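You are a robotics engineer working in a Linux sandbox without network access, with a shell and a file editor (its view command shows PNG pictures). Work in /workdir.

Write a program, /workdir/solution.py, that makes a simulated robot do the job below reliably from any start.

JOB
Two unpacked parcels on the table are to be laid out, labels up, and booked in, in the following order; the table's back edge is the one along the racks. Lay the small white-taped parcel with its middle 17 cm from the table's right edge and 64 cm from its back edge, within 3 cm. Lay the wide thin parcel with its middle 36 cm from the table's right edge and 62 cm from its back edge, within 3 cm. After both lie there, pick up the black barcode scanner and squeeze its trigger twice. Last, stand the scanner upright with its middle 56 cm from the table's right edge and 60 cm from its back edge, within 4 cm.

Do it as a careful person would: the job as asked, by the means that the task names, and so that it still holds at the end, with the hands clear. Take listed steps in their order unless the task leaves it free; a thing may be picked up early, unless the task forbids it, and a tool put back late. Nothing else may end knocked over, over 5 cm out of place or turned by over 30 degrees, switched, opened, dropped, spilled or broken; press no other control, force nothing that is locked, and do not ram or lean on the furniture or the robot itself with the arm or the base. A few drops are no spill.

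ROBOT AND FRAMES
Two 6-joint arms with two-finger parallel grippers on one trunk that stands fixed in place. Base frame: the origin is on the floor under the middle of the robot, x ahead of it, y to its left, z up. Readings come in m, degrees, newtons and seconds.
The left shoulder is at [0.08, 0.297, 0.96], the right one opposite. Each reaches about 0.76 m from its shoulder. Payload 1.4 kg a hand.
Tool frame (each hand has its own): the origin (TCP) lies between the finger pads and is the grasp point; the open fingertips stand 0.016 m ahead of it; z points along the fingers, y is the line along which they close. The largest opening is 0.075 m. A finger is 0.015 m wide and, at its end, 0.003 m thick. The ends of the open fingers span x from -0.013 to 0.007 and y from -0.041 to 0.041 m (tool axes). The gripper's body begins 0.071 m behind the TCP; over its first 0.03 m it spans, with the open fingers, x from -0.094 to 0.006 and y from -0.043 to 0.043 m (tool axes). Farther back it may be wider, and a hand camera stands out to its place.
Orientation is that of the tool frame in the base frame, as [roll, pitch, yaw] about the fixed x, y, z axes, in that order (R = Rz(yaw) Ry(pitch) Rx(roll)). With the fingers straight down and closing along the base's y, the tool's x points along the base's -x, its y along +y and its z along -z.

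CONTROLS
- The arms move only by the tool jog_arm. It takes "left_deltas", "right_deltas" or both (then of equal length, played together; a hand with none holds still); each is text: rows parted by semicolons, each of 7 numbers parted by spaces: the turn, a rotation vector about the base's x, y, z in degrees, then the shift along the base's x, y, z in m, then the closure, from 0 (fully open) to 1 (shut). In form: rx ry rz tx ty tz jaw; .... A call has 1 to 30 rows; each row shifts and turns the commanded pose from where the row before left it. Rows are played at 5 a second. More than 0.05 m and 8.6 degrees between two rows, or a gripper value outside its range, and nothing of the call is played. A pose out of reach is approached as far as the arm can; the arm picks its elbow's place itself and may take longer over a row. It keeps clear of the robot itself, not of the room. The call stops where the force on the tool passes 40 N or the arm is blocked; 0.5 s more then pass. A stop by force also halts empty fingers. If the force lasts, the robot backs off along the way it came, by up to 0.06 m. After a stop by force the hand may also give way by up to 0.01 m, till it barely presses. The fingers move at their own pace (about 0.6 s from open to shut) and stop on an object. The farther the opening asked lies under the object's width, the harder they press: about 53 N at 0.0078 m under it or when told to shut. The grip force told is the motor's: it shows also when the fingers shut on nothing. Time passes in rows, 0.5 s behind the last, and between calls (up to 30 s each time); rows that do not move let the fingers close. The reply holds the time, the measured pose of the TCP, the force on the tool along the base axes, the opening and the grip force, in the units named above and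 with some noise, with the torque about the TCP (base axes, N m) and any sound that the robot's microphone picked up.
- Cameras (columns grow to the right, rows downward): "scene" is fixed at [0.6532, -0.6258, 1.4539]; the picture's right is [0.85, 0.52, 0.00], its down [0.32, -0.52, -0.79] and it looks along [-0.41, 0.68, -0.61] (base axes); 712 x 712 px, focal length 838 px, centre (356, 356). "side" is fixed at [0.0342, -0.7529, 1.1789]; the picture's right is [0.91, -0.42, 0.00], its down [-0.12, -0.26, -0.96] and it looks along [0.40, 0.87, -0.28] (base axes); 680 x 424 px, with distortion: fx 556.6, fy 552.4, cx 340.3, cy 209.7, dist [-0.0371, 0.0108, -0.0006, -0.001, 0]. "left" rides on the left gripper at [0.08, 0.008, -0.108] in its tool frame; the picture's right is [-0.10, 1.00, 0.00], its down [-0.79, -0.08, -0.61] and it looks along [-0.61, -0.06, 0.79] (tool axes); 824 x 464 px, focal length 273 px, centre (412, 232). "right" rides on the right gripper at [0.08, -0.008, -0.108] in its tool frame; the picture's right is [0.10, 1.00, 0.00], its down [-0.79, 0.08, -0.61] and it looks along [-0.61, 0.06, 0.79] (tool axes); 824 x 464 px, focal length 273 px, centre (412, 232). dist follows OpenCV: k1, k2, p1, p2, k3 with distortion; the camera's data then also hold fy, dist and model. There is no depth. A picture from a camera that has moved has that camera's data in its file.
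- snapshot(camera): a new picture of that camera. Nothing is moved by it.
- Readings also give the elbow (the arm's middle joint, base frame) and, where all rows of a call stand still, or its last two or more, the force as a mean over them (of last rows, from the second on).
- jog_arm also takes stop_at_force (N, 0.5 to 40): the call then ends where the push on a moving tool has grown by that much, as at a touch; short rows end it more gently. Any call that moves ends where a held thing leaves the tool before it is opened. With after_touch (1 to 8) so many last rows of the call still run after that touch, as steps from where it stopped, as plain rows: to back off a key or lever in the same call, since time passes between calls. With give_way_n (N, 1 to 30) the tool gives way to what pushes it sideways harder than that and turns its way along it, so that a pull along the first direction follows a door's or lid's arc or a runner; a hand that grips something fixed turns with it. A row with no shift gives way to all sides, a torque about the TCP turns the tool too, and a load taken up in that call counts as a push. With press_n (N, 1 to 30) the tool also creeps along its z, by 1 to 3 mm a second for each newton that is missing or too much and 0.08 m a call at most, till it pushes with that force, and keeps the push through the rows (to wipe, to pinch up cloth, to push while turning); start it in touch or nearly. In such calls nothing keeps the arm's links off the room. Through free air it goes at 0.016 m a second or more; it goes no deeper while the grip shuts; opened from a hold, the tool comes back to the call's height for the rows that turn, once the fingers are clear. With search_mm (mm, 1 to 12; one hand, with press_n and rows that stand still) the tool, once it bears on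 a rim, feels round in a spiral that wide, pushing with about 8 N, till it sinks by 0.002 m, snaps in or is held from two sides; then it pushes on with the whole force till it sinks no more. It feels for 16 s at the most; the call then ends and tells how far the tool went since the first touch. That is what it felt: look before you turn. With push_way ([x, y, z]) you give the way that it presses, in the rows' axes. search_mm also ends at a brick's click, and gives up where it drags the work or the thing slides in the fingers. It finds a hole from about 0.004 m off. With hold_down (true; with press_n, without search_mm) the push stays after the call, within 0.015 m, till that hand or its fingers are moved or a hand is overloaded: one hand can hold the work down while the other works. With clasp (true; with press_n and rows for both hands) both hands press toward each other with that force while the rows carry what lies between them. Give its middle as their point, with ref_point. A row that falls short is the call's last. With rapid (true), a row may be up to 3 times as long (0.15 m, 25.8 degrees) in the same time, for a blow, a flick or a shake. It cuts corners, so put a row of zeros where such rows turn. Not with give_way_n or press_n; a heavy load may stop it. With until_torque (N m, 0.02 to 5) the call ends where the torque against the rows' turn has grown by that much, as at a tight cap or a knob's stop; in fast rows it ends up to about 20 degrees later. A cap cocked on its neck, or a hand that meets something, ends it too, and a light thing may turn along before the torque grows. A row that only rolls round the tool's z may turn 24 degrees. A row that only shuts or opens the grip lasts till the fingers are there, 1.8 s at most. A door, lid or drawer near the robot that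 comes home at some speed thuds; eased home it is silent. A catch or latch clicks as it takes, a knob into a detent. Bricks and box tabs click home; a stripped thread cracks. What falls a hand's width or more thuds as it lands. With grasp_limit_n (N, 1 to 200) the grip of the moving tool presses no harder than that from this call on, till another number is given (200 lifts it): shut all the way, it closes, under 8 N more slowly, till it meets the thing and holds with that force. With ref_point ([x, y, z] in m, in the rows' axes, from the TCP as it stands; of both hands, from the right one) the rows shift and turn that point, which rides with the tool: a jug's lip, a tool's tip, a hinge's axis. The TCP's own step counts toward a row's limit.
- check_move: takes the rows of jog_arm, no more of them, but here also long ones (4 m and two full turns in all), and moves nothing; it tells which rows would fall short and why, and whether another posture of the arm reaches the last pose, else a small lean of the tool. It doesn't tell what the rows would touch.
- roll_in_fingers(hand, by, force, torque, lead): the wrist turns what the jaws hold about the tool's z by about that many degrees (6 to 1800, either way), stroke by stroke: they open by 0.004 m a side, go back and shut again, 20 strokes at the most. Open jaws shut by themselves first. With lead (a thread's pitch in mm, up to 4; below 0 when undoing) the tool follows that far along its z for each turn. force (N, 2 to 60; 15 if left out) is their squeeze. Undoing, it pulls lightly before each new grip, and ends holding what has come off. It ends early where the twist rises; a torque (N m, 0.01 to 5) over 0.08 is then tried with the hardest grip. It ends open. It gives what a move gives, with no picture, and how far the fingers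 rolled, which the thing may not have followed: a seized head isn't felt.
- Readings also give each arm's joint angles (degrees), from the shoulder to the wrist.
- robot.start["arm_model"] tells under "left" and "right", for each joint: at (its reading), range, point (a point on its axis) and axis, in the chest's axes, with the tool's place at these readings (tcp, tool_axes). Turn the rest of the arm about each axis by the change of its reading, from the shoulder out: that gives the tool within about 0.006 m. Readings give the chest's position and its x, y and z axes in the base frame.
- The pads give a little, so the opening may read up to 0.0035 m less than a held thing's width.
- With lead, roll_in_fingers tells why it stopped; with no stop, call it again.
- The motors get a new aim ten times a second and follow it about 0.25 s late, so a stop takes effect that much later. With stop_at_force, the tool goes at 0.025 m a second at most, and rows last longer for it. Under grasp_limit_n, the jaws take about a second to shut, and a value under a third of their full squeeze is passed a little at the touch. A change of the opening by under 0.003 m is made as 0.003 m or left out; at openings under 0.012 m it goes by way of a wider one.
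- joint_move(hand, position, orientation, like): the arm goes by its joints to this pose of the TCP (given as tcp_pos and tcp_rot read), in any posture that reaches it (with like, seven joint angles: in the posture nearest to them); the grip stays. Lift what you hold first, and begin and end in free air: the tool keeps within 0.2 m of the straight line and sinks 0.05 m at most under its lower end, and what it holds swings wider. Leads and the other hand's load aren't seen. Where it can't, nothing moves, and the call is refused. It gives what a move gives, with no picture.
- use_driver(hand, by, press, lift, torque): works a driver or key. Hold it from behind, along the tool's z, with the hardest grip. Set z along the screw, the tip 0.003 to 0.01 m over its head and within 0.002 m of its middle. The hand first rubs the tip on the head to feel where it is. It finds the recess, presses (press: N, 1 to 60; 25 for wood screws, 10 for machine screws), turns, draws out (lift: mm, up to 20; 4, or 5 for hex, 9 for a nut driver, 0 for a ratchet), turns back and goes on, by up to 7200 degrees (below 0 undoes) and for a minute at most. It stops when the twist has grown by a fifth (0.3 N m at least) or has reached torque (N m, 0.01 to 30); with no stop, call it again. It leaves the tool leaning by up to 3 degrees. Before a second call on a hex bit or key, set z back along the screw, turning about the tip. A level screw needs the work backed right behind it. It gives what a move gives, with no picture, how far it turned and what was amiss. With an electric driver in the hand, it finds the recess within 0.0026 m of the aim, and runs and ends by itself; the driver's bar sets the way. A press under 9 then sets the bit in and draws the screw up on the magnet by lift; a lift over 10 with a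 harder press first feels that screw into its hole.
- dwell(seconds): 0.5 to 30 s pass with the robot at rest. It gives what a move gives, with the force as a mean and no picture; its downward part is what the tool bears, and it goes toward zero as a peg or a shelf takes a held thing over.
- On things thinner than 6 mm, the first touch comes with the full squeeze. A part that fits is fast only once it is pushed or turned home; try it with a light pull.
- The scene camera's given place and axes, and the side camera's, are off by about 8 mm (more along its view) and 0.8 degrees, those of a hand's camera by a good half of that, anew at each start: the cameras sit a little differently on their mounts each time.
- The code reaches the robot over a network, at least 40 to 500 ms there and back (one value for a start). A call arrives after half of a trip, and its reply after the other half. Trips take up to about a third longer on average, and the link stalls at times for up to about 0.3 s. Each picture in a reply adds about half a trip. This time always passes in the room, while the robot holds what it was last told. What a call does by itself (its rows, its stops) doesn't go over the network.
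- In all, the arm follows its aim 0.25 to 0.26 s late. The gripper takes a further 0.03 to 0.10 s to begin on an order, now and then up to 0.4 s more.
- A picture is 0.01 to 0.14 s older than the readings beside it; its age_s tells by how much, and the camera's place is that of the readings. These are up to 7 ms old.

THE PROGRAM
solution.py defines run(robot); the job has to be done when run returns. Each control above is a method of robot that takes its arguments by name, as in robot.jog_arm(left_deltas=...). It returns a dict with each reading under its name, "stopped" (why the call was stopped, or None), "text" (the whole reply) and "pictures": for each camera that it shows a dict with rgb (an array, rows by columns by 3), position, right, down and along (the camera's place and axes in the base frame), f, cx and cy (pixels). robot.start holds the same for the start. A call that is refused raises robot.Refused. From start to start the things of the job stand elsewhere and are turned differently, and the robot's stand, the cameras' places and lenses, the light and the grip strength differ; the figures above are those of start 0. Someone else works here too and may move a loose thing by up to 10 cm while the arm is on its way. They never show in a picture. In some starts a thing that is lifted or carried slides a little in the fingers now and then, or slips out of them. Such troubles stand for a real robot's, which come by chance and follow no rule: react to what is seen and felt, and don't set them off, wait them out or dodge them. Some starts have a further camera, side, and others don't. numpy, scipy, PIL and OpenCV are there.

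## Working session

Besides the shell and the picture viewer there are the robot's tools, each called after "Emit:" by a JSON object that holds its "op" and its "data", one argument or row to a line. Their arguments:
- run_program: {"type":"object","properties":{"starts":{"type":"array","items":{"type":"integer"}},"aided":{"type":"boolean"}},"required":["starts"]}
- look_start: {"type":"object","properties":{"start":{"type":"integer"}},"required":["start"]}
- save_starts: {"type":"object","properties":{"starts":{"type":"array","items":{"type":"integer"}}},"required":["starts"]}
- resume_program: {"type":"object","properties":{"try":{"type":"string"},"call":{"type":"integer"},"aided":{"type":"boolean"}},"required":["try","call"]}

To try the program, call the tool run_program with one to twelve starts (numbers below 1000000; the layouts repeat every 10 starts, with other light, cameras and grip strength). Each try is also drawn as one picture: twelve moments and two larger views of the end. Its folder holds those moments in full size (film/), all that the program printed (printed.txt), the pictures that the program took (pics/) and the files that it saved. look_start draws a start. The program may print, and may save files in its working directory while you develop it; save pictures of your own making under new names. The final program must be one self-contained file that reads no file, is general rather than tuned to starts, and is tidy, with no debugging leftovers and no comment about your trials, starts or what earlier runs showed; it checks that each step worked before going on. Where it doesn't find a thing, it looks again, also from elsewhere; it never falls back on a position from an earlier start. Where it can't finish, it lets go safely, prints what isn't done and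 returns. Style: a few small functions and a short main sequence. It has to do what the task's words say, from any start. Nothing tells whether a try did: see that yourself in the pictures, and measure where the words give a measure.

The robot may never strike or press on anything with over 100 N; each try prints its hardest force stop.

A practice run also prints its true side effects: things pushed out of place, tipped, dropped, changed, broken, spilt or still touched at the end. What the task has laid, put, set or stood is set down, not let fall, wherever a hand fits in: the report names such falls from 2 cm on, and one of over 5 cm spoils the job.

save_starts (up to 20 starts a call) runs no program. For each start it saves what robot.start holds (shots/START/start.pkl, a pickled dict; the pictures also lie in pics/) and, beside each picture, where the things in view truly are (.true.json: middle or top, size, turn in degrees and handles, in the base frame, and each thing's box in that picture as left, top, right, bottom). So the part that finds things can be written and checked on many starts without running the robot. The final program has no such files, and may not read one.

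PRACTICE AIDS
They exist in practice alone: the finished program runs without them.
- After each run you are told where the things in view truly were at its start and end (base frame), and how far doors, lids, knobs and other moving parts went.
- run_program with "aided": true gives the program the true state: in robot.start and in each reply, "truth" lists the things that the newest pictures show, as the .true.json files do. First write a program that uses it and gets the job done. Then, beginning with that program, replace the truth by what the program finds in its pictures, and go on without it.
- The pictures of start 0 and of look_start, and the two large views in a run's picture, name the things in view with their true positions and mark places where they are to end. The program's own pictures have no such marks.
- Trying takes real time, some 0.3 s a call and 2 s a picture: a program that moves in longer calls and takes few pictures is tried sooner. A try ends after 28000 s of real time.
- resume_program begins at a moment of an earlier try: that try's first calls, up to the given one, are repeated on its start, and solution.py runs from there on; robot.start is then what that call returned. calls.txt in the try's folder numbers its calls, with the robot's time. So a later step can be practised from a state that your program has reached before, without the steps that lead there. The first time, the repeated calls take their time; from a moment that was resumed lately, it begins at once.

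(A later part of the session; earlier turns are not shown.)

```bash
cd /workdir && ls && cat src/a_geom.py src/b_things.py src/c_arm.py
```

```text
dbg_head.py
dev.py
exp1.py
exp2.py
exp3.py
exp4.py
exp5.py
exp6.py
explib.py
feas.py
feas2.py
fit0.py
full.txt
kin.py
kin2.py
m1.pkl
m1.py
m2.py
meet.py
mk.sh
mont.py
off.py
pics
runs
shots
sim.py
solution.py
src
start0
t_crop.py
t_edge.py
t_feat.py
t_fing.py
t_fing2.py
t_fing3.py
t_meet.py
t_slide.py
t_sv.py
t_vis.py
view
x1.py
x2.py
x3.py
x4.py
"""Slide two parcels to their places, squeeze the scanner's trigger twice and stand the scanner up.

The parcels are too wide for the jaws, so a fingertip presses on them and slides them. The left
hand lifts the scanner by its head and the right hand pinches trigger and handle together.
Things and the hands' own pose errors are measured by fitting outlines to the pictures.
"""
import itertools

import cv2
import numpy as np
from scipy.ndimage import map_coordinates
from scipy.spatial import KDTree
from scipy.spatial.transform import Rotation

AHEAD, LEFT, UP = np.eye(3)


class Trouble(Exception):
    """A step that cannot be finished."""


# ---------------------------------------------------------------- geometry

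def turn(vector):
    return cv2.Rodrigues(np.array(vector, float))[0]


def turn_vector(matrix):
    return Rotation.from_matrix(matrix).as_rotvec()


def heading(vector):
    return np.arctan2(vector[1], vector[0])


def length(vector):
    return np.linalg.norm(vector)


def frame(position=(0, 0, 0), axes=np.eye(3)):
    pose = np.eye(4)
    pose[:3, :3], pose[:3, 3] = axes, position
    return pose


def inverse(pose):
    return np.linalg.inv(pose)


def apply(pose, points):
    return np.asarray(points) @ pose[:3, :3].T + pose[:3, 3]


def moved(pose, shift, spin=(0, 0, 0)):
    """The pose shifted, and turned about its own origin, both in the base's axes."""
    return frame(pose[:3, 3] + shift, turn(spin) @ pose[:3, :3])


def between(start, goal):
    """The shift and the rotation vector that lead from one pose to another."""
    return goal[:3, 3] - start[:3, 3], turn_vector(goal[:3, :3] @ start[:3, :3].T)


def backed(pose, distance):
    return pose @ frame(-distance * UP)


def tool_pose(position, azimuth, tilt, roll=0):
    """Fingers leaning from straight down by tilt toward azimuth (all angles in degrees)."""
    azimuth, tilt, roll = np.radians([azimuth, tilt, roll])
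    return frame(position, turn(UP * azimuth) @ turn(LEFT * (np.pi - tilt)) @ turn(UP * roll))


def box(low, high):
    return np.array(list(itertools.product(*zip(low, high))), float)


def filled(corners, steps=4):
    """Points along all the lines between a convex part's corners."""
    first, second = np.triu_indices(len(corners), 1)
    share = np.linspace(0, 1, steps + 1)[:, None, None]
    return (corners[first] * share + corners[second] * (1 - share)).reshape(-1, 3)


def eased(steps):
    count = int(1.5 * steps) + 1
    return (1 - np.cos(np.pi * np.arange(1, count + 1) / count)) / 2


# ---------------------------------------------------------------- the things

TABLE_HEIGHT = 0.75
TABLE_HALF = np.array([0.4075, 0.632, 0.0])
# Weights on the logarithms of red, green and blue that make a thing stand out by about 1.
COLOURS = BROWN, BLACK, CLOTH, BLUISH = (2, -1, -1), (-0.7, -0.3, 0), (-1.3, 0.7, 2.7), (0.4, -5, 5.8)


class Thing:
    """A rigid thing of convex parts, with labels of another colour; its origin is the middle of its underside."""

    def __init__(self, name, colour, parts, labels=(), spacing=0.004):
        self.name, self.colour, self.parts, self.labels, self.spacing = name, colour, parts, labels, spacing
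        corners = np.concatenate(parts)
        self.middle = (corners.min(0) + corners.max(0)) / 2
        self.radius = np.linalg.norm(corners - self.middle, axis=1).max()
        self.points, self.pose = np.concatenate([filled(box(part.min(0), part.max(0)), 7) for part in parts]), None

    @property
    def place(self):
        return apply(self.pose, self.middle)

    def labels_facing(self, pose, eye):
        eye = apply(inverse(pose), eye)
        return [label for label in self.labels if (eye - label.mean(0)) @ (label.mean(0) - self.middle) > 0]

    def distance(self, points):
        """How far the nearest of the points is from the boxes round the parts."""
        local = apply(inverse(self.pose), points)
        beyond = np.array([np.maximum(part.min(0) - local, local - part.max(0)) for part in self.parts])
        return (np.linalg.norm(np.maximum(beyond, 0), axis=2) + np.minimum(beyond.max(2), 0)).min()


def make_table():
    return Thing("table", CLOTH, [filled(box(-TABLE_HALF, TABLE_HALF)[::2], 40)], spacing=0.008)


def make_parcel(name, size, label, white_tape=0):
    (x, y, z), (u, v), w = np.array(size) / [2, 2, 1], np.array(label) / 2, white_tape / 2
    tapes = [box([-x, -w, z], [x, w, z]), box([-x, -w, 0], [-x, w, z]), box([x, -w, 0], [x, w, z])] if w else []
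    return Thing(name, BROWN, [box([-x, -y, 0], [x, y, z])], [box([-u, -v, z], [u, v, z])] + tapes)


def make_scanner():
    """Foot, handle and rounded head; x points the way the trigger faces."""
    ring = np.linspace(0, 2 * np.pi, 16, endpoint=False)
    handle = [(x + long * np.cos(a), wide * np.sin(a), z) for a in ring
              for x, z, long, wide in ((-0.010, 0.003, 0.0188, 0.0175), (0.0053, 0.145, 0.0174, 0.0153))]
    corners = ((0.050, 0.183, 0), (0.004, 0.1685, 0.0146), (-0.0025, 0.160, 0.008), (0.050, 0.152, 0))
    head = [(x + reach * np.cos(a), side * (0.0255 + 0.007 * np.sin(b)), z + reach * np.sin(a))
            for k, (x, z, radius) in enumerate(corners) for a in (k + np.linspace(0, 1, 4)) * np.pi / 2
            for b in np.linspace(0, np.pi / 2, 3) for reach in [radius + 0.007 * np.cos(b)] for side in (-1, 1)]
    foot = box([-0.057, -0.0275, 0], [0.0455, 0.0275, 0.003])
    return Thing("scanner", BLACK, [foot, np.array(handle), np.array(head)])


# ---------------------------------------------------------------- the arms

OPENING = 0.075
LINKS = np.array([[0, 0, 0], [0.02, 0, 0], [0, 0, 0.264], [0.245, 0, 0.06], [0.074, 0, 0], [0, 0, 0]])
AXES = np.array([UP, LEFT, LEFT, LEFT, UP, AHEAD])
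TOOL = frame([0.1663, 0, -0.044], turn(LEFT * np.pi / 2))
LIMITS = np.radians([[-140, -88, -65, -88, -85, -118], [140, 118, 85, 88, 85, 118]])
STIFFNESS = np.array([80, 80, 80, 10, 10, 10])
SLACK = np.radians([0.2, 0.55, 0.42, 0.38, 0.24, 0.28])
LINK_SHAPES = (box([-0.04, -0.05, -0.05], [0.04, 0.05, 0.31]), box([-0.04, -0.045, 0], [0.28, 0.045, 0.1]),
               box([-0.035, -0.045, -0.035], [0.105, 0.045, 0.09]))
HAND_SHAPES = (box([-0.095, -0.047, -0.08], [0.008, 0.047, -0.056]), box([-0.075, -0.031, -0.2], [-0.013, 0.031, -0.08]),
               box([0.066, -0.018, -0.138], [0.103, 0.018, -0.102]))
FINGER = np.array([[0.007, 0, 0.016], [-0.002, 0, 0.016], [0.007, 0.003, 0.016], [0.007, 0, -0.058],
                   [0.007, 0.035, -0.042], [0.007, 0.035, -0.058], [-0.094, 0, -0.044], [-0.094, 0.033, -0.05]])

FINGERTIP = np.array([[0.005, 0, 0.016], [0.005, 0.0027, 0.016], [-0.0025, 0, 0.016], [-0.0025, 0.0027, 0.016],
                      [0.007, 0, -0.012], [0.007, 0.0056, -0.012], [-0.027, 0, -0.012]])


def both_sides(shape, opening):
    return [(shape + LEFT * opening / 2) * [1, side, 1] for side in (-1, 1)]


class Arm:
    """One arm. Its poses are those of the real fingers: the reading times self.error."""

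    def __init__(self, robot, side):
        self.robot, self.side, self.sign = robot, side, 1 if side == "left" else -1
        self.base = np.array([0.06, 0.3 * self.sign, 0.96])
        self.error, self.way, self.spring, self.jaw = np.eye(4), np.zeros(6), np.zeros(6), 0.0
        self.held, self.reading = None, np.eye(4)
        self.read(robot.start)
        self.mount = inverse(self.reading) @ camera_pose(robot.start["pictures"][side])

    def read(self, reply):
        axes = Rotation.from_euler("xyz", reply[self.side + "_tcp_rot"], degrees=True).as_matrix()
        before, self.reading = self.reading, frame(reply[self.side + "_tcp_pos"], axes)
        if self.held:
            self.held.pose = self.reading @ inverse(before) @ self.held.pose
        self.opening = reply[self.side + "_opening"]
        self.q = self.solve(self.pose)[0]

    @property
    def pose(self):
        return self.reading @ self.error

    @pose.setter
    def pose(self, pose):
        self.error = inverse(self.reading) @ pose

    @property
    def parked(self):
        return self.reading[0, 3] < 0.21 and self.reading[1, 3] * self.sign > 0.5

    def chain(self, q):
        """The frames of the six links, and last the tool's as it would be read."""
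        frames = [frame(self.base)]
        for link, axis, angle in zip(LINKS, AXES, q):
            frames.append(frames[-1] @ frame(link, turn(axis * angle)))
        return frames[1:] + [frames[-1] @ TOOL]

    def solve(self, pose):
        """Joint angles for a pose, and the degrees they keep from their limits (below 0: out of reach)."""
        wrist = pose @ inverse(TOOL @ self.error)
        x, y, z = wrist[:3, 3] - self.base
        swing = np.arctan2(y, x)
        m = turn(-UP * swing) @ wrist[:3, :3]
        pitch = np.arctan2(-m[2, 0], m[0, 0])
        out, up = np.hypot(x, y) - LINKS[1, 0] - LINKS[4, 0] * np.cos(pitch), z + LINKS[4, 0] * np.sin(pitch)
        upper, fore = length(LINKS[2]), length(LINKS[3])
        bend = np.arccos(np.clip((out ** 2 + up ** 2 - upper ** 2 - fore ** 2) / (2 * upper * fore), -1, 1))
        shoulder = np.arctan2(out, up) - np.arctan2(fore * np.sin(bend), upper + fore * np.cos(bend))
        elbow = bend - np.arctan2(LINKS[3, 0], LINKS[3, 2])
        q = np.array([swing, shoulder, elbow, pitch - shoulder - elbow,
                      np.arcsin(np.clip(m[1, 0], -1, 1)), np.arctan2(-m[1, 2], m[1, 1])])
        stretch = 7 * (upper + fore - 0.002 - np.hypot(out, up))
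        return q, np.degrees(min(stretch, (q - LIMITS[0]).min(), (LIMITS[1] - q).min()))

    def margin(self, *poses):
        return min(self.solve(pose)[1] for pose in poses)

    def parts(self, q, opening):
        """The corners of the arm's convex parts, in the base frame."""
        frames = self.chain(q)
        return ([apply(link, shape) for link, shape in zip(frames[1:], LINK_SHAPES)]
                + [apply(frames[-1] @ self.error, shape) for shape in (*HAND_SHAPES, *both_sides(FINGER, opening))])

    def points(self, q):
        """Points all over the arm and what it holds."""
        points = [filled(part, 7) for part in self.parts(q, self.opening)]
        if self.held:
            points.append(apply(self.chain(q)[-1] @ inverse(self.reading) @ self.held.pose, self.held.points))
        return np.concatenate(points)

    def follow(self, path, forces=None):
        """Play joint angles, one set a row, allowing for the joints' friction and for a push on the work."""
        last, rows, before = self.chain(self.q + self.way * SLACK + self.spring)[-1], [], self.q
        for k, q in enumerate(path):
            moving = np.abs(q - before) > np.radians(0.12)
            self.way, before = np.where(moving, np.sign(q - before), self.way), np.where(moving, q, before)
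            self.spring = np.zeros(6) if forces is None else self.levers(q) @ forces[k] / STIFFNESS
            aim = self.chain(q + self.way * SLACK + self.spring)[-1]
            shift, spin = between(last, aim)
            count = int(max(length(shift) / 0.045, length(spin) / 0.14)) + 1
            rows += [np.r_[np.degrees(spin) / count, shift / count, self.jaw]] * count
            last = aim
        return self.play(rows)

    def levers(self, q):
        *links, tool = self.chain(q)
        return np.array([np.cross(link[:3, :3] @ axis, tool[:3, 3] - link[:3, 3]) for link, axis in zip(links, AXES)])

    def play(self, rows, **options):
        for first in range(0, len(rows), 30):
            text = "; ".join(" ".join(f"{value:.5f}" for value in row) for row in rows[first:first + 30])
            reply = self.robot.jog_arm(**{self.side + "_deltas": text}, **options)
            self.read(reply)
            if reply["stopped"] or "out of reach" in reply["text"]:
                self.way, self.spring = np.zeros(6), np.zeros(6)
                print("BLOCKED", self.side, reply["stopped"], [l for l in reply["text"].splitlines() if "reach" in l])
                return False
        return True

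    def line(self, goal, step):
        """Joint angles along a straight line that begins and ends gently."""
        shift, spin = between(self.pose, goal)
        path = [self.solve(moved(self.pose, share * shift, share * spin))
                for share in eased(max(length(shift), 0.25 * length(spin)) / step)]
        if min(margin for _, margin in path) < -3:
            raise Trouble(f"the {self.side} arm cannot reach far enough")
        return [q for q, _ in path]

    def move(self, goal, step=0.02, within=0.003):
        """Go straight to a pose and make up for what the soft joints leave over."""
        for _ in range(4):
            self.follow(self.line(goal, step))
            shift, spin = between(self.pose, goal)
            if max(length(shift), 0.1 * length(spin)) < within:
                return
            if length(shift) > 0.025:
                raise Trouble(f"the {self.side} hand is held up on its way")

    def grip(self, opening, rows=5, **options):
        self.jaw = 1 - opening / OPENING
        self.play([np.r_[np.zeros(6), self.jaw]] * rows, **options)
```

```bash
cd /workdir && cat src/d_vision.py
```

```text
# ---------------------------------------------------------------- seeing

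WORK_AREA = np.array([(x, y, TABLE_HEIGHT) for x in np.arange(0.38, 0.62, 0.01) for y in np.arange(-0.34, 0.5, 0.01)])


def camera_pose(picture):
    axes = np.c_[picture["right"], picture["down"], picture["along"]]
    return frame(picture["position"], turn(turn_vector(axes)))


class Pinhole:
    def __init__(self, pose, focal, size, centre):
        self.pose, self.focal, self.size, self.centre = pose, focal, np.array(size), np.array(centre)

    @property
    def matrix(self):
        return np.c_[[self.focal, 0, 0], [0, self.focal, 0], [*self.centre, 1]] @ self.pose[:3, :3].T

    def pixels(self, local):
        return self.centre + self.focal * local[..., :2] / np.maximum(local[..., 2:], 0.005)

    def cover(self, parts, pose=np.eye(4), rim=0):
        """The pixels that convex parts take up, with a rim."""
        mask, relative = np.zeros(self.size[::-1], np.uint8), inverse(self.pose) @ pose
        for part in parts:
            local = apply(relative, part)
            if (local[:, 2] > 0.02).sum() > 2:
                hull = cv2.convexHull(np.int32(self.pixels(local[local[:, 2] > 0.02]).round()))
                cv2.fillConvexPoly(mask, hull, 1)
        return cv2.dilate(mask, np.ones((2 * rim + 1, 2 * rim + 1), np.uint8)) > 0

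    def toward(self, point, radius, grain):
        """A camera in the same place that looks straight at a point, with pixels of a given size there."""
        ray, half = point - self.pose[:3, 3], int(radius / grain)
        axes = Rotation.align_vectors([ray], [UP])[0].as_matrix()
        return Pinhole(frame(self.pose[:3, 3], axes), length(ray) / grain, [2 * half + 1] * 2, [half] * 2)


class FixedCamera:
    def __init__(self, picture):
        self.side, self.pose, self.mount = "scene", camera_pose(picture), np.eye(4)


class View(Pinhole):
    """A picture, what carries its camera, and where the arms hide the scene."""

    def __init__(self, picture, carrier, arms=()):
        self.carrier, self.focal = carrier, picture["f"]
        self.centre = np.array([picture["cx"], picture["cy"]]) - 0.5
        self.logs = np.log(cv2.GaussianBlur(np.float32(picture["rgb"]), (0, 0), 0.8) + 10)
        self.size = np.array(self.logs.shape[1::-1])
        self.arms = self.cover([filled(part) for arm in arms for part in arm.parts(arm.q, arm.opening)], rim=4)
        self.shade = {colour: self.standout(colour) for colour in COLOURS}

    @property
    def pose(self):
        return self.carrier.pose @ self.carrier.mount

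    def sample(self, image, pixels):
        return map_coordinates(image, np.moveaxis(pixels, -1, 0)[::-1], order=1, cval=np.nan)

    def at(self, image, points):
        return self.sample(image, self.pixels(apply(inverse(self.pose), points)))

    def standout(self, colour):
        """How much more each pixel has of a colour than the table's cloth; not a number where the arms are."""
        shade = np.where(self.arms, np.nan, self.logs @ np.float32(colour))
        return shade - np.nanpercentile(np.r_[self.at(shade, WORK_AREA), np.nanmedian(shade)], 40)

    def mask(self, thing, hiding):
        """Two layers: where the picture has the thing's colour, and where nothing known is in the way."""
        share = np.clip((self.shade[thing.colour] - 0.45) / 0.4, 0, 1)
        for other in hiding:
            if other is not thing:
                share[self.cover(other.parts, other.pose)] = np.nan
        return np.float32(np.dstack([np.nan_to_num(share), np.isfinite(share)]))

    def match(self, mask, thing, poses, shifts, grain):
        """For each pose and shift: how much of the silhouette and of a rim round it is coloured, and is in sight."""
        middle, sums = apply(poses[0], thing.middle), np.zeros((len(poses), 4, len(shifts)))
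        if apply(inverse(self.pose), middle)[2] < 0.3 * length(middle - self.pose[:3, 3]):
            return sums
        wide, close = (self.toward(middle, 1.1 * thing.radius + 0.015 + more, grain) for more in (length(shifts[0]), 0))
        layers = cv2.split(cv2.GaussianBlur(cv2.warpPerspective(mask, wide.matrix @ inverse(self.matrix), wide.size), (0, 0), 0.7))
        corners = wide.pixels(apply(inverse(wide.pose), middle + shifts)) - close.centre
        for k, pose in enumerate(poses if layers[0].sum() * grain ** 2 > 0.0005 else ()):
            inside = close.cover(thing.parts, pose) & ~close.cover(thing.labels_facing(pose, self.pose[:3, 3]), pose)
            rim = close.cover(thing.parts, pose, rim=round(0.013 / grain)) & ~inside
            sums[k] = [self.sample(cv2.matchTemplate(layer, np.float32(area / area.sum()), cv2.TM_CCORR), corners)
                       for area in (inside, rim) for layer in layers]
        return np.nan_to_num(sums)

    def align(self, pairs):
        """Turn the camera on the spot so that what it saw at the first of each pair of points lies at the second."""
        eye = self.pose[:3, 3]
        rays = (np.reshape(pairs, (-1, 2, 3)) - eye)
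        rays /= np.linalg.norm(rays, axis=2, keepdims=True)
        rays = rays[(rays[:, 0] * rays[:, 1]).sum(1) > np.cos(np.radians(12))]
        seen, true = (np.r_[rays[:, k], 0.05 * np.eye(3)] for k in (0, 1))
        spin = Rotation.align_vectors(true, seen)[0].as_rotvec()
        self.carrier.pose = moved(self.pose, 0, spin) @ inverse(self.carrier.mount)

    def cloth_edge(self, lines, inward):
        """For each line: how clearly the table's top ends there."""
        gaps = np.array([0.004, 0.01, 0.02])[:, None, None, None] * inward
        inner, outer = self.at(self.shade[CLOTH], lines + gaps), self.at(self.shade[CLOTH], lines - gaps)
        on_top = np.clip(self.at(self.shade[BLUISH], lines + gaps) / 0.5 + 1.3, 0, 1) * np.clip(inner / 0.4 + 1.5, 0, 1)
        return np.nan_to_num(on_top * np.clip((inner - outer) / 0.4, -1, 1)).mean((0, 2))

    def outline(self, thing):
        """Points on the outlines of a thing's parts (camera frame), outward normals and part numbers."""
        points, normals, numbers = [np.zeros((0, 3))], [np.zeros((0, 2))], []
        for number, part in enumerate(thing.parts):
            local = apply(inverse(self.pose) @ thing.pose, part)
            local = local[local[:, 2] > 0.02]
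            if len(local) < 3:
                continue
            hull = local[cv2.convexHull(np.float32(self.pixels(local)), returnPoints=False)[:, 0]]
            edges = np.roll(hull, -1, 0) - hull
            across = (np.roll(self.pixels(hull), -1, 0) - self.pixels(hull))[:, ::-1] * [1, -1]
            ends = np.cumsum(np.linalg.norm(edges, axis=1))
            along = np.arange(0, ends[-1], thing.spacing)
            k = np.searchsorted(ends, along, side="right")
            points.append(hull[k] + edges[k] * (1 - (ends[k] - along) / np.linalg.norm(edges[k], axis=1))[:, None])
            normals.append(across[k] / (np.linalg.norm(across[k], axis=1, keepdims=True) + 1e-9))
            numbers += [number] * len(k)
        return np.concatenate(points), np.concatenate(normals), np.array(numbers)

    def edges(self, thing, hiding, reach):
        """Look across the free stretches of the thing's outline for its edges.

        Gives the outline's points, the directions looked in, how far off each edge is (m),
        how exactly that can be told (m) and how clear the edge is (0 to 1).
        """
        points, normals, numbers = self.outline(thing)
        pixels, shade = self.pixels(points), self.shade[thing.colour]
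        labels = self.cover(thing.labels_facing(thing.pose, self.pose[:3, 3]), thing.pose, 1)
        keep = np.isfinite(self.sample(shade, pixels)) & (self.sample(np.float32(labels), pixels) < 0.5)
        for other in hiding:
            for number, part in enumerate(other.parts):
                covered = self.sample(np.float32(self.cover([part], other.pose, 2)), pixels) > 0
                keep &= ~covered | ((numbers == number) & (other is thing))
        points, normals, pixels, depth = points[keep], normals[keep], pixels[keep], points[keep, 2]
        offsets = (reach * self.focal * (1 / depth + 0.7) + 1)[:, None] * np.linspace(-1, 1, 33)
        inside, outside = (self.sample(shade, pixels[:, None] + (offsets + side)[..., None] * normals[:, None])
                           for side in (-1.5, 1.5))
        drop = np.nan_to_num(inside - outside)
        best = np.argmax(drop * (1 - 0.5 * np.linspace(-1, 1, 33) ** 2), axis=1)[:, None]
        peak = np.take_along_axis(drop, best, 1)
        near = np.abs(offsets - np.take_along_axis(offsets, best, 1)) < 2.5
        weights = np.maximum(drop - 0.6 * peak, 0) * near + 1e-9
        miss = (weights * offsets).sum(1) / weights.sum(1) * depth / self.focal
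        pull = np.c_[normals, -(normals * points[:, :2]).sum(1) / depth]
        return (apply(self.pose, points), pull @ self.pose[:3, :3].T, miss,
                np.hypot(0.0006, 0.7 * depth / self.focal), np.clip(3 * peak[:, 0] - 0.3, 0, 1))


def locate(views, thing, spots, turns, reach, hiding, grain=0.004):
    """Match the thing's silhouette, turned by each of the angles, within reach of each of the poses.

    Gives the best score (1 is perfect) and that pose.
    """
    steps = np.arange(-reach, reach + grain / 2, grain)
    shifts, best = np.array([(x, y, 0) for x in steps for y in steps]), (0, spots[0])
    masks = [view.mask(thing, hiding) for view in views]
    for spot in spots:
        poses = [moved(spot @ frame(thing.middle), 0, UP * np.radians(angle)) @ frame(-thing.middle) for angle in turns]
        sums = sum(view.match(mask, thing, poses, shifts, grain) for view, mask in zip(views, masks))
        scores = sums[:, 0] / (sums[:, 1] + 0.2) - sums[:, 2] / (sums[:, 3] + 0.1)
        k, j = np.unravel_index(scores.argmax(), scores.shape)
        if scores[k, j] > best[0]:
            best = scores[k, j], moved(poses[k], shifts[j])
    return best


def search(views, thing, spots, hiding):
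    """Locate a thing round the spots in any turn, first roughly and then finely."""
    _, rough = locate(views, thing, spots, range(0, 180 if thing.labels else 360, 15), 0.049, hiding, 0.007)
    return locate(views, thing, [rough], range(-12, 13, 4) if thing.labels else range(0, 360, 6), 0.018, hiding, 0.003)


def locate_table(views):
    """Find the table's front and right edges; gives the weaker one's score and the table's pose."""
    best = 0, 0, None
    for angle in np.radians(range(-6, 7, 2)):
        ahead, left, _ = turn(UP * angle).T
        places, scores = [], []
        for inward, along, offsets, span in ((ahead, left, np.arange(0.15, 0.5, 0.004), np.linspace(-0.3, 0.6, 50)),
                                             (left, ahead, np.arange(-0.7, -0.2, 0.004), np.linspace(0.4, 0.8, 25))):
            lines = offsets[:, None, None] * inward + span[:, None] * along + TABLE_HEIGHT * UP
            found = sum(view.cloth_edge(lines, inward) for view in views)
            places.append(offsets[found.argmax()])
            scores.append(found.max())
        if sum(scores) > best[0]:
            best = sum(scores), min(scores), frame(axes=turn(UP * angle)) @ frame([*places, TABLE_HEIGHT] + TABLE_HALF)
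    return best[1:]


def leeway(shift, degrees, level=False):
    """How far a body may be from its assumed pose; a level one stays flat on the table."""
    return np.repeat([shift, np.radians(degrees)], 3) * ([1, 1, 0, 0, 0, 1] if level else 1)


def fit(views, things, hiding, free, reaches=(0.012, 0.009, 0.006, 0.004, 0.003)):
    """Move the free bodies, things and cameras alike, until the things' outlines lie on the pictures' edges.

    Gives for each thing the share of its visible outline that found an edge.
    """
    scale, total = np.concatenate(list(free.values())), np.zeros(6 * len(free))
    for reach in reaches:
        found = [(view, thing, *view.edges(thing, hiding, reach)) for view in views for thing in things]
        slopes = np.concatenate([
            np.hstack([((body is thing) - (body is view.carrier))
                       * np.c_[pull, np.cross(points - body.pose[:3, 3], pull)] for body in free])
            for view, thing, points, pull, *_ in found]) * scale
        miss, spread, clear = (np.concatenate([each[k] for each in found]) for k in (4, 5, 6))
        step = np.zeros(len(total))
        for width in (0.7, 0.4, 0.25, 0.15):
            weights = 0.2 * clear / spread ** 2 / (1 + ((miss - slopes @ step) / (spread + width * reach)) ** 2) ** 2
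            step = np.linalg.solve(slopes.T * weights @ slopes + np.eye(len(total)), slopes.T * weights @ miss - total)
        total += step
        for body, change in zip(free, (step * scale).reshape(-1, 2, 3)):
            body.pose = moved(body.pose, *change)
    hits = clear * (np.abs(miss - slopes @ step) < 2 * spread)
    owners = np.concatenate([np.full(len(each[4]), things.index(each[1])) for each in found])
    return {thing: hits[owners == k].sum() / ((owners == k).sum() + 10) for k, thing in enumerate(things)}
```

```bash
cd /workdir && cat src/e_bench.py src/f_slide.py
```

```text
# ---------------------------------------------------------------- the bench: what stands where, and how to get there

SPOTS = [frame([x, y, TABLE_HEIGHT]) for x in np.arange(0.33, 0.7, 0.09) for y in np.arange(-0.36, 0.6, 0.09)]
FOUND, SURE = 0.35, 0.5


class Bench:
    def __init__(self, robot):
        self.robot, self.camera = robot, FixedCamera(robot.start["pictures"]["scene"])
        self.arms = self.left, self.right = Arm(robot, "left"), Arm(robot, "right")
        self.busy = self.right
        self.table, self.scanner = make_table(), make_scanner()
        self.sack = Thing("mail sack", None, [box([-0.04, -0.25, 0], [0.4, 0.35, 0.3])])
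        self.parcels = self.wide, self.small = (
            make_parcel("wide thin parcel", [0.195, 0.1254, 0.0414], [0.11, 0.07]),
            make_parcel("small white-taped parcel", [0.145, 0.0804, 0.0514], [0.1, 0.066], white_tape=0.048))

    @property
    def things(self):
        return [thing for thing in (self.wide, self.small, self.scanner) if thing.pose is not None]

    def view(self, carrier, masked=True):
        picture = self.robot.snapshot(camera=carrier.side)["pictures"][carrier.side]
        return View(picture, carrier, self.arms if masked else ())

    def calibrate(self, arm):
        """Find out how the hand's camera really sits from where it sees the fingertips."""
        view, tips = self.view(arm, masked=False), Thing("tips", BLACK, both_sides(FINGERTIP, arm.opening), spacing=0.001)
        tips.pose = arm.pose
        if fit([view], [tips], [], {tips: leeway(0.004, 0.5)}, (0.009, 0.007, 0.005, 0.003, 0.002))[tips] > 0.4:
            arm.mount = inverse(tips.pose) @ view.pose

    def find_parcels(self, view):
        """Search one picture for both parcels; gives their scores and poses."""
        found = {}
        for parcel in self.parcels:
            _, parcel.pose = found[parcel] = search([view], parcel, SPOTS, found)
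        return found

    def line_up(self, views):
        """Find the parcels in each picture by itself, and correct the cameras until they agree."""
        sights = [self.find_parcels(view) for view in views]
        best = max(sights, key=lambda found: min(score for score, _ in found.values()))
        for view, found in zip(views, sights):
            view.align([(apply(pose, parcel.middle), apply(best[parcel][1], parcel.middle))
                        for parcel, (score, pose) in found.items() if score > FOUND])
        for parcel in self.parcels:
            parcel.pose = best[parcel][1]
        free = {self.camera: leeway(0.008, 1.2), **dict.fromkeys(self.arms, leeway(0.008, 3)),
                **dict.fromkeys(self.parcels, leeway(0.05, 10, level=True))}
        fit(views, self.parcels, self.parcels, free, (0.02, 0.015, 0.012, 0.009, 0.006, 0.004))
        return free

    def survey(self):
        """Find everything afresh, and with it how far each camera is off; from other places if need be."""
        for tilt, apart in ((8, 0.25), (15, 0.3), (4, 0.2), (20, 0.25)):
            for arm in self.arms:
                self.park(arm)
            views = [self.view(self.camera)]
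            for arm in self.arms:
                self.travel(arm, tool_pose([0.3 + 0.003 * tilt, apart * arm.sign, 1.02], -tilt * arm.sign, tilt))
            views += [self.view(arm) for arm in self.arms]
            free = self.line_up(views)
            edges, self.table.pose = locate_table(views)
            score, self.scanner.pose = search(views, self.scanner, SPOTS, self.parcels)
            free.update(dict.fromkeys([self.table, self.scanner], leeway(0.03, 5, level=True)))
            shares = fit(views, [self.table, *self.things], self.things, free)
            print('SURVEY', round(edges, 2), round(score, 2), np.round(list(shares.values()), 2)); self.views = views
            if edges > 0.6 and score > FOUND and min(shares.values()) > 0.6:
                return
            self.table.pose = self.wide.pose = self.small.pose = self.scanner.pose = None
        raise Trouble("the table, the parcels and the scanner are not all to be seen")

    def refine(self, views, things, reaches=(0.012, 0.009, 0.006, 0.004, 0.003)):
        hands = {view.carrier: leeway(0.006, 1.5) for view in views if view.carrier in self.arms}
        free = {**hands, **{thing: leeway(0.02, 10, level=thing is not self.left.held) for thing in things}}
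        return fit(views, [self.table, *things], self.things, free, reaches)

    def look(self, *arms):
        """Bring the poses of the things and of these hands up to date; gives the things that were seen."""
        views, seen = [self.view(carrier) for carrier in (self.camera, *arms)], []
        expected = {thing: thing.pose for thing in self.things}
        self.refine(views, self.things, (0.02, 0.014, 0.009, 0.006))
        log = ''
        for thing in self.things:
            if thing is self.left.held:
                seen.append(thing)
                continue
            score, pose = locate(views, thing, [thing.pose], range(-10, 11, 5), 0.028, self.things)
            near = score
            if score < SURE:
                spots = [moved(expected[thing], [x, y, 0]) for x in (-0.09, 0, 0.09) for y in (-0.09, 0, 0.09)]
                farther = search(views, thing, spots, self.things)
                score, pose = farther if farther[0] > max(FOUND, score) + 0.08 else (score, pose)
            log += f' {near:.2f}' + f'>{score:.2f}' * int(score > near)
            thing.pose = pose if score > FOUND else expected[thing]
            seen += [thing] if score > FOUND else []
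        shares = self.refine(views, seen)
        print('   look', log, np.round(list(shares.values()), 2)); self.views = views
        return [thing for thing in seen if shares[thing] > 0.5]

    def sight(self, thing, arm):
        """Whether the thing shows from where the hand is; if not, it is looked for with the arms out of the way."""
        if thing in self.look(arm):
            return True
        self.park(arm)
        if thing not in self.look():
            self.survey()
        return False

    def room(self, arm, q, ignore=None):
        """How far the arm at these joint angles keeps from the table, all that stands on it and the other arm."""
        points, other = arm.points(q), self.arms[arm is self.left]
        gaps = [thing.distance(points) for thing in self.things if thing not in (ignore, arm.held)]
        if self.table.pose is not None:
            self.sack.pose = self.table.pose
            gaps.append(self.sack.distance(points))
        if not other.parked:
            gaps.append(KDTree(other.points(other.q)).query(points, distance_upper_bound=0.1)[0].min())
        return min([points[:, 2].min() - TABLE_HEIGHT, *gaps])

    def spot(self, from_right, from_back):
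        return apply(self.table.pose, [TABLE_HALF[0] - from_back, from_right - TABLE_HALF[1], 0])

    def travel(self, arm, goal):
        """Go to a pose by the joints, raising the arm at the shoulder as far as the things on the way ask for."""
        end, margin = arm.solve(goal)
        if margin < -3:
            raise Trouble(f"the {arm.side} arm cannot reach far enough")
        needed = min(0.04, *(self.room(arm, q) - 0.004 for q in (arm.q, end)))
        for lift in np.radians(range(0, 51, 10)):
            share = eased((np.abs(end - arm.q) @ [0.5, 0.5, 0.4, 0.3, 0.3, 0.15] + lift) / 0.06 + 1)[:, None]
            path = arm.q + share * (end - arm.q) - lift * np.sqrt(4 * share * (1 - share)) * np.eye(6)[1]
            if all(self.room(arm, q) > needed for q in path):
                arm.follow(path)
                return arm.move(goal, within=0.005)
        raise Trouble(f"the {arm.side} arm finds no free way")

    def park(self, arm):
        self.travel(arm, tool_pose([0.17, 0.55 * arm.sign, 1.02], 66 * arm.sign, 8))

    def take(self, arm, opening=None):
        """Make this the working arm, with the other one out of the way."""
        for other in self.arms:
            if other is not arm and not other.parked:
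                self.park(other)
        if opening is not None and abs(arm.opening - opening) > 0.003:
            arm.grip(opening)
        self.busy = arm


# ---------------------------------------------------------------- sliding things

TIP = np.array([0.001, 0, 0.016])


def next_leg(bench, thing, goal):
    """The shift that starts the thing on the shortest way of two straight legs that rubs against nothing."""
    start, body = thing.place * [1, 1, 0], apply(thing.pose, thing.points)
    way = goal * [1, 1, 0] - start

    def gap(shift):
        return min(other.distance(body + shift) for other in bench.things if other is not thing)

    def free(first, last):
        return all(gap(first + share * (last - first)) > needed for share in np.linspace(0, 1, 9))

    needed, steps = min(0.02, gap(0) - 0.002, gap(way) - 0.002), np.arange(-0.24, 0.25, 0.02)
    if gap(way) < 0:
        raise Trouble(f"something stands where the {thing.name} is to go")
    corners = [way] + [np.array([x, y, 0]) for x in steps for y in steps if np.hypot(x, y) > 0.015]
    for corner in sorted(corners, key=lambda corner: length(corner) + 1.01 * length(way - corner)):
        x, y, _ = apply(inverse(bench.table.pose), start + corner) + TABLE_HALF
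        if 0.07 < x < 0.33 and y > 0.1 and free(0, corner) and free(corner, way):
            return corner
    raise Trouble(f"there is no free way for the {thing.name}")


def best_choice(bench, choices, ignore, least=0.01):
    """Of (merit, arm, poses), the arm and poses that do best when joint margins and free room are counted in."""
    ranked = [(merit + min(arm.margin(*poses), 10), arm, poses) for merit, arm, poses in choices if arm.margin(*poses) > 3]
    best = -np.inf, None, None
    for merit, arm, poses in sorted(ranked, key=lambda choice: -choice[0]):
        if merit > best[0]:
            room = min(bench.room(arm, arm.solve(pose)[0], ignore) for pose in poses)
            merit -= 600 * max(0.035 - room, 0)
            best = (merit, arm, poses) if room > least and merit > best[0] else best
    return best[1:]


def strokes(bench, point, shift, tilts, rolls):
    """The ways in which shut fingertips might bear on a point and draw it along."""
    for arm, tilt, roll, aside in itertools.product(bench.arms, tilts, rolls, (0, -20, 20, -40, 40)):
        pose = tool_pose(point, np.degrees(heading(point + shift / 2 - arm.base)) + aside, tilt, roll) @ frame(-TIP)
        merit = 3 * (arm is bench.busy) - 0.2 * tilt - 0.05 * abs(aside) - 0.03 * abs(roll)
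        yield merit, arm, (pose, moved(pose, shift), hover(pose), hover(moved(pose, shift)))


def hover(pose):
    return backed(moved(pose, 0.03 * UP), 0.05)


def draw(arm, pose, shift, push):
    """Press down at a pose, move along the table with the friction allowed for, ease off and lift."""
    arm.move(moved(pose, 0.01 * UP), 0.015, 0.004)
    touch = arm.line(moved(pose, -0.004 * UP), 0.004)
    down, along = -push * UP, 0.55 * (push + 1.5) * shift / length(shift)
    shares = np.r_[np.zeros(len(touch)), 0.04, 0.1, 0.2, 0.35, 0.5, 0.7, 0.85, 1]
    if arm.follow(touch + touch[-1:] * 8, shares[:, None] * down):
        path = arm.line(moved(arm.pose, shift), 0.02)
        if arm.follow([arm.q] * 3 + path, [down + along * min(k / 3, 1) for k in range(1, len(path) + 4)]):
            arm.follow([arm.q] * 8, [share * down + share ** 2 * along for share in np.linspace(1, 0, 9)[1:]])
    arm.move(moved(arm.pose, 0.025 * UP), within=0.01)


def slide(bench, parcel, goal):
    """Slide a parcel to the goal stroke by stroke, looking before and after each."""
    slack = 0.005
    for _ in range(12):
        if length((goal - parcel.place)[:2]) < 0.014:
            return
        before, leg = parcel.place, next_leg(bench, parcel, goal)
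        way = leg / length(leg)
        shift = way * min(1.03 * length(leg) + slack, 0.16)
        point = before + parcel.middle[2] * UP - 0.02 * way
        arm, poses = best_choice(bench, strokes(bench, point, shift, (22, 30, 38, 46), (0, -45, 45, -90, 90)), parcel)
        if arm is None:
            raise Trouble(f"no hand can get at the {parcel.name}")
        pose = poses[0]
        bench.take(arm, opening=0)
        bench.travel(arm, hover(pose))
        if bench.sight(parcel, arm) and length(parcel.place - before) < 0.01:
            print('STROKE', parcel.name[:5], arm.side, shift[:2], np.degrees(arm.q).round(), err6(arm))
            draw(arm, moved(pose, parcel.place - before), shift, 8)
            arm.move(hover(moved(pose, shift)), within=0.01)
            parcel.pose = moved(parcel.pose, 0.95 * shift)
            bench.sight(parcel, arm)
            slack = slack + 0.008 if length(parcel.place - before) < 0.3 * length(shift) else 0.005
            print('   moved', (parcel.place - before)[:2], errors(bench))
    raise Trouble(f"the {parcel.name} does not come to its place")
```

```bash
cd /workdir && cat dbg_head.py x2.py dev.py sim.py t_slide.py t_meet.py mk.sh
```

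```text
import pickle, time
np.set_printoptions(precision=4, suppress=True, linewidth=200)
NAMES = {'wide': 'thin flat parcel', 'small': 'slim white-taped parcel', 'scanner': 'barcode scanner', 'table': 'sorting table'}
class Spy:
    def __init__(s, robot):
        s._r = robot; s.start = robot.start; s.Refused = robot.Refused; s.T = {}; s.log = []; s.last = robot.start; s.n = 0; s.note(robot.start)
    def note(s, rep):
        s.T.update({o['name']: o for o in rep.get('truth', [])})
    def __getattr__(s, name):
        def call(**k):
            rep = getattr(s._r, name)(**k); s.note(rep); s.n += 1
            if name == 'snapshot': s.log.append((s.n, k['camera'], rep['pictures'][k['camera']], {a: b for a, b in s.last.items() if a not in ('pictures', 'arm_model')}, dict(s.T)))
            else: s.last = rep
            return rep
        return call
def errors(b):
    T = b.robot.T; out = []
    for k, nm in NAMES.items():
        th = getattr(b, k)
        if nm not in T or th.pose is None: continue
        o = T[nm]; e = (np.degrees(heading(th.pose[:3, 0])) - (o['yaw'] - 90 if k in ('scanner', 'table') else o['yaw']) + 180) % 360 - 180
        if k != 'scanner': e = (e + 90) % 180 - 90
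        out.append(f"{k} {((th.place[:2] - o['centre'][:2]) * 1000).round().astype(int)} {e:.1f}")
    return ' | '.join(out)
def err6(a):
    return np.r_[a.error[:3, 3] * 1000, np.degrees(turn_vector(a.error[:3, :3]))].round(1)
def overlay(b, views, name, things=None):
    ims = []
    for v in views:
        im = np.uint8(np.clip(np.exp(v.logs) - 10, 0, 255))[:, :, ::-1].copy()
        im[cv2.morphologyEx(np.uint8(v.arms), cv2.MORPH_GRADIENT, np.ones((2, 2))) > 0] = (255, 200, 0)
        for th in things or [b.table, *b.things]:
            if th.pose is None: continue
            for u in v.pixels(v.outline(th)[0]):
                if np.abs(u).max() < 2000: cv2.circle(im, tuple(np.int32(u.round())), 1, (0, 0, 255), -1)
        ims.append(cv2.resize(im, None, fx=464 / im.shape[0], fy=464 / im.shape[0], interpolation=cv2.INTER_AREA))
    cv2.imwrite(name, np.hstack(ims))
import builtins
_out = open('full.txt', 'w') if 'Fake' not in globals() else None
def print(*a, **k):
    if _out is None or str(a[0]).startswith(('RESULT', 'TROUBLE', 'BLOCKED', '!')): builtins.print(*a, **k)
    if _out: builtins.print(*a, **k, file=_out, flush=True)
def run(robot):
    robot=Spy(robot);b=Bench(robot)
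    try:
        for arm in b.arms:
            arm.move(moved(arm.pose,UP*(1.02-arm.pose[2,3])),within=0.01);b.park(arm);b.calibrate(arm)
        t=time.process_time()
        b.survey();print(errors(b),time.process_time()-t)
        slide(b,b.small,b.spot(.17,.64))
        slide(b,b.wide,b.spot(.36,.62))
        b.park(b.busy);b.look()
        T=robot.T;c=np.array(T['sorting table']['centre'][:2])
        print('RESULT',[(np.array(T[NAMES[k]]['centre'][:2])-(c+[.408-v,u-.635]))*1000 for k,u,v in(('small',.17,.64),('wide',.36,.62))],time.process_time()-t)
    except Trouble as e: print('TROUBLE',e)
    finally: pickle.dump(robot.log,open('log.pkl','wb'))
from off import *
import json,time,sys,glob,os
for f in sorted(glob.glob('/workdir/src/[a-z]_*.py')): exec(open(f).read())
exec(open('/workdir/dbg_head.py').read())
class Replay:
    """Gives the logged pictures in order; the arms jump to the logged readings."""
    def __init__(s,run):
        s.log=pickle.load(open(f'/workdir/runs/{run}/log.pkl','rb'));s.k=0
        s.start=dict(s.log[0][3]);s.start['pictures']={}
        for n,c,p,rd,T in s.log:
            if c not in s.start['pictures']:
                s.start['pictures'][c]=p
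                if c!='scene': s.start.update({k:v for k,v in rd.items() if k.startswith(c)})
    def snapshot(s,camera):
        n,c,p,rd,T=s.log[s.k];s.k+=1;assert c==camera,(c,camera);s.T=T
        for a in s.bench.arms: a.read(rd)
        return {'pictures':{c:p}}
def replay(run):
    r=Replay(run);b=r.bench=Bench(r);b.travel=lambda *a:None
    return b
from dev import *
LAY=[((.489,.018),(.434,.138),(.449,.277,-79),(.674,.27)),((.403,-.161),(.432,.045),(.452,.193,-173),(.724,.22)),((.485,-.134),(.551,.136),(.634,.361,-72),(.774,.22)),
((.548,-.072),(.46,.068),(.555,.222,-178),(.774,.22)),((.342,.032),(.45,.159),(.494,.279,95),(.674,.22)),((.456,-.145),(.556,.11),(.518,.32,-171),(.774,.17)),
((.514,-.131),(.486,.039),(.488,.39,20),(.674,.22)),((.472,.011),(.544,.16),(.504,.288,86),(.724,.22)),((.506,-.173),(.43,.091),(.385,.253,48),(.724,.17)),((.369,-.039),(.362,.089),(.448,.437,18),(.674,.22))]
def _follow(self,path,forces=None):
    self.q=path[-1];self.reading=self.chain(self.q)[-1];return True
def _grip(self,opening,*a,**k): self.opening=opening;return True
Arm.follow=_follow;Arm.grip=_grip
def world(n,done=False):
    b=Bench(Fake(n));b.robot.T={};s,w,c,t=LAY[n]
    b.table.pose=frame([*t,.75]);b.small.pose=frame([*s,.75]);b.wide.pose=frame([*w,.75])
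    b.scanner.pose=frame([*c[:2],.75],turn(UP*np.radians(c[2]-90)))
    if done: b.small.pose=frame(b.spot(.17,.64));b.wide.pose=frame(b.spot(.36,.62))
    b.look=lambda *a:b.things
    for a in b.arms: a.q=a.solve(tool_pose([0.17,0.55*a.sign,1.02],66*a.sign,8))[0];a.reading=a.chain(a.q)[-1]
    return b
from sim import *
for n in range(10):
    b=world(n);old=draw
    def print(*a):
        if a[0]=='STROKE': builtins.print('   ',*a[1:-1],f'room {b.room(b.busy,b.busy.q):.3f}')
    t=time.time()
    try: slide(b,b.small,b.spot(.17,.64));slide(b,b.wide,b.spot(.36,.62))
    except Trouble as e: builtins.print(e)
    builtins.print(n,f'{time.time()-t:.1f}')
from sim import *
def grasp(t): return tool_pose([0.02,0,0.17],0 if t>0 else 180,abs(t))
def pinch(side,phi): return tool_pose([0.013,0.004*side,0.121],90*side,90-phi,180)
for n in(0,3,5):
  b=world(n,True);L,R=b.arms;b.scanner.pose=None;g=b.spot(.56,.6)
  for t in(20,30,45,-30,-45):
    side=1 if t>0 else -1;out=[]
    for lean in(0,8,16):
      res=[]
      for x,y,yaw,phi in itertools.product(np.arange(-.14,.01,.035),np.arange(-.03,.13,.05),range(-10,60,8),(10,)):
        S=frame(g+[x,y,.065+.12],turn(UP*np.radians(yaw))@turn(-AHEAD*np.radians(lean))@turn(UP*np.pi*(side<0)))@frame(-.12*UP)
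        P=S@pinch(side,phi);m=min(L.margin(S@grasp(t)),R.margin(P,backed(P,0.07)))
        res.append((m,x,y,yaw,phi,S,P))
      m,x,y,yaw,phi,S,P=max(res,key=lambda r:r[0]);q=R.solve(P)[0];ql=L.solve(S@grasp(t))[0]
      out.append(f'{lean}: m{m:.0f} {x:.2f},{y:.2f},{yaw} room {b.room(R.points(q)):.3f} {np.degrees(q).round().astype(int)}')
    pl=max(L.margin(frame(g,turn(UP*np.radians(a+180*(t<0))))@grasp(t),backed(frame(g,turn(UP*np.radians(a+180*(t<0))))@grasp(t),0.06)) for a in range(-50,30,10))
    print(n,t,f'place {pl:.0f}',' | '.join(out))
#!/bin/bash
cd /workdir; cat src/[a-z]_*.py ${1:+dbg_head.py} $1 > solution.py; python3 -c "import ast;ast.parse(open('solution.py').read())"; wc -l solution.py
```

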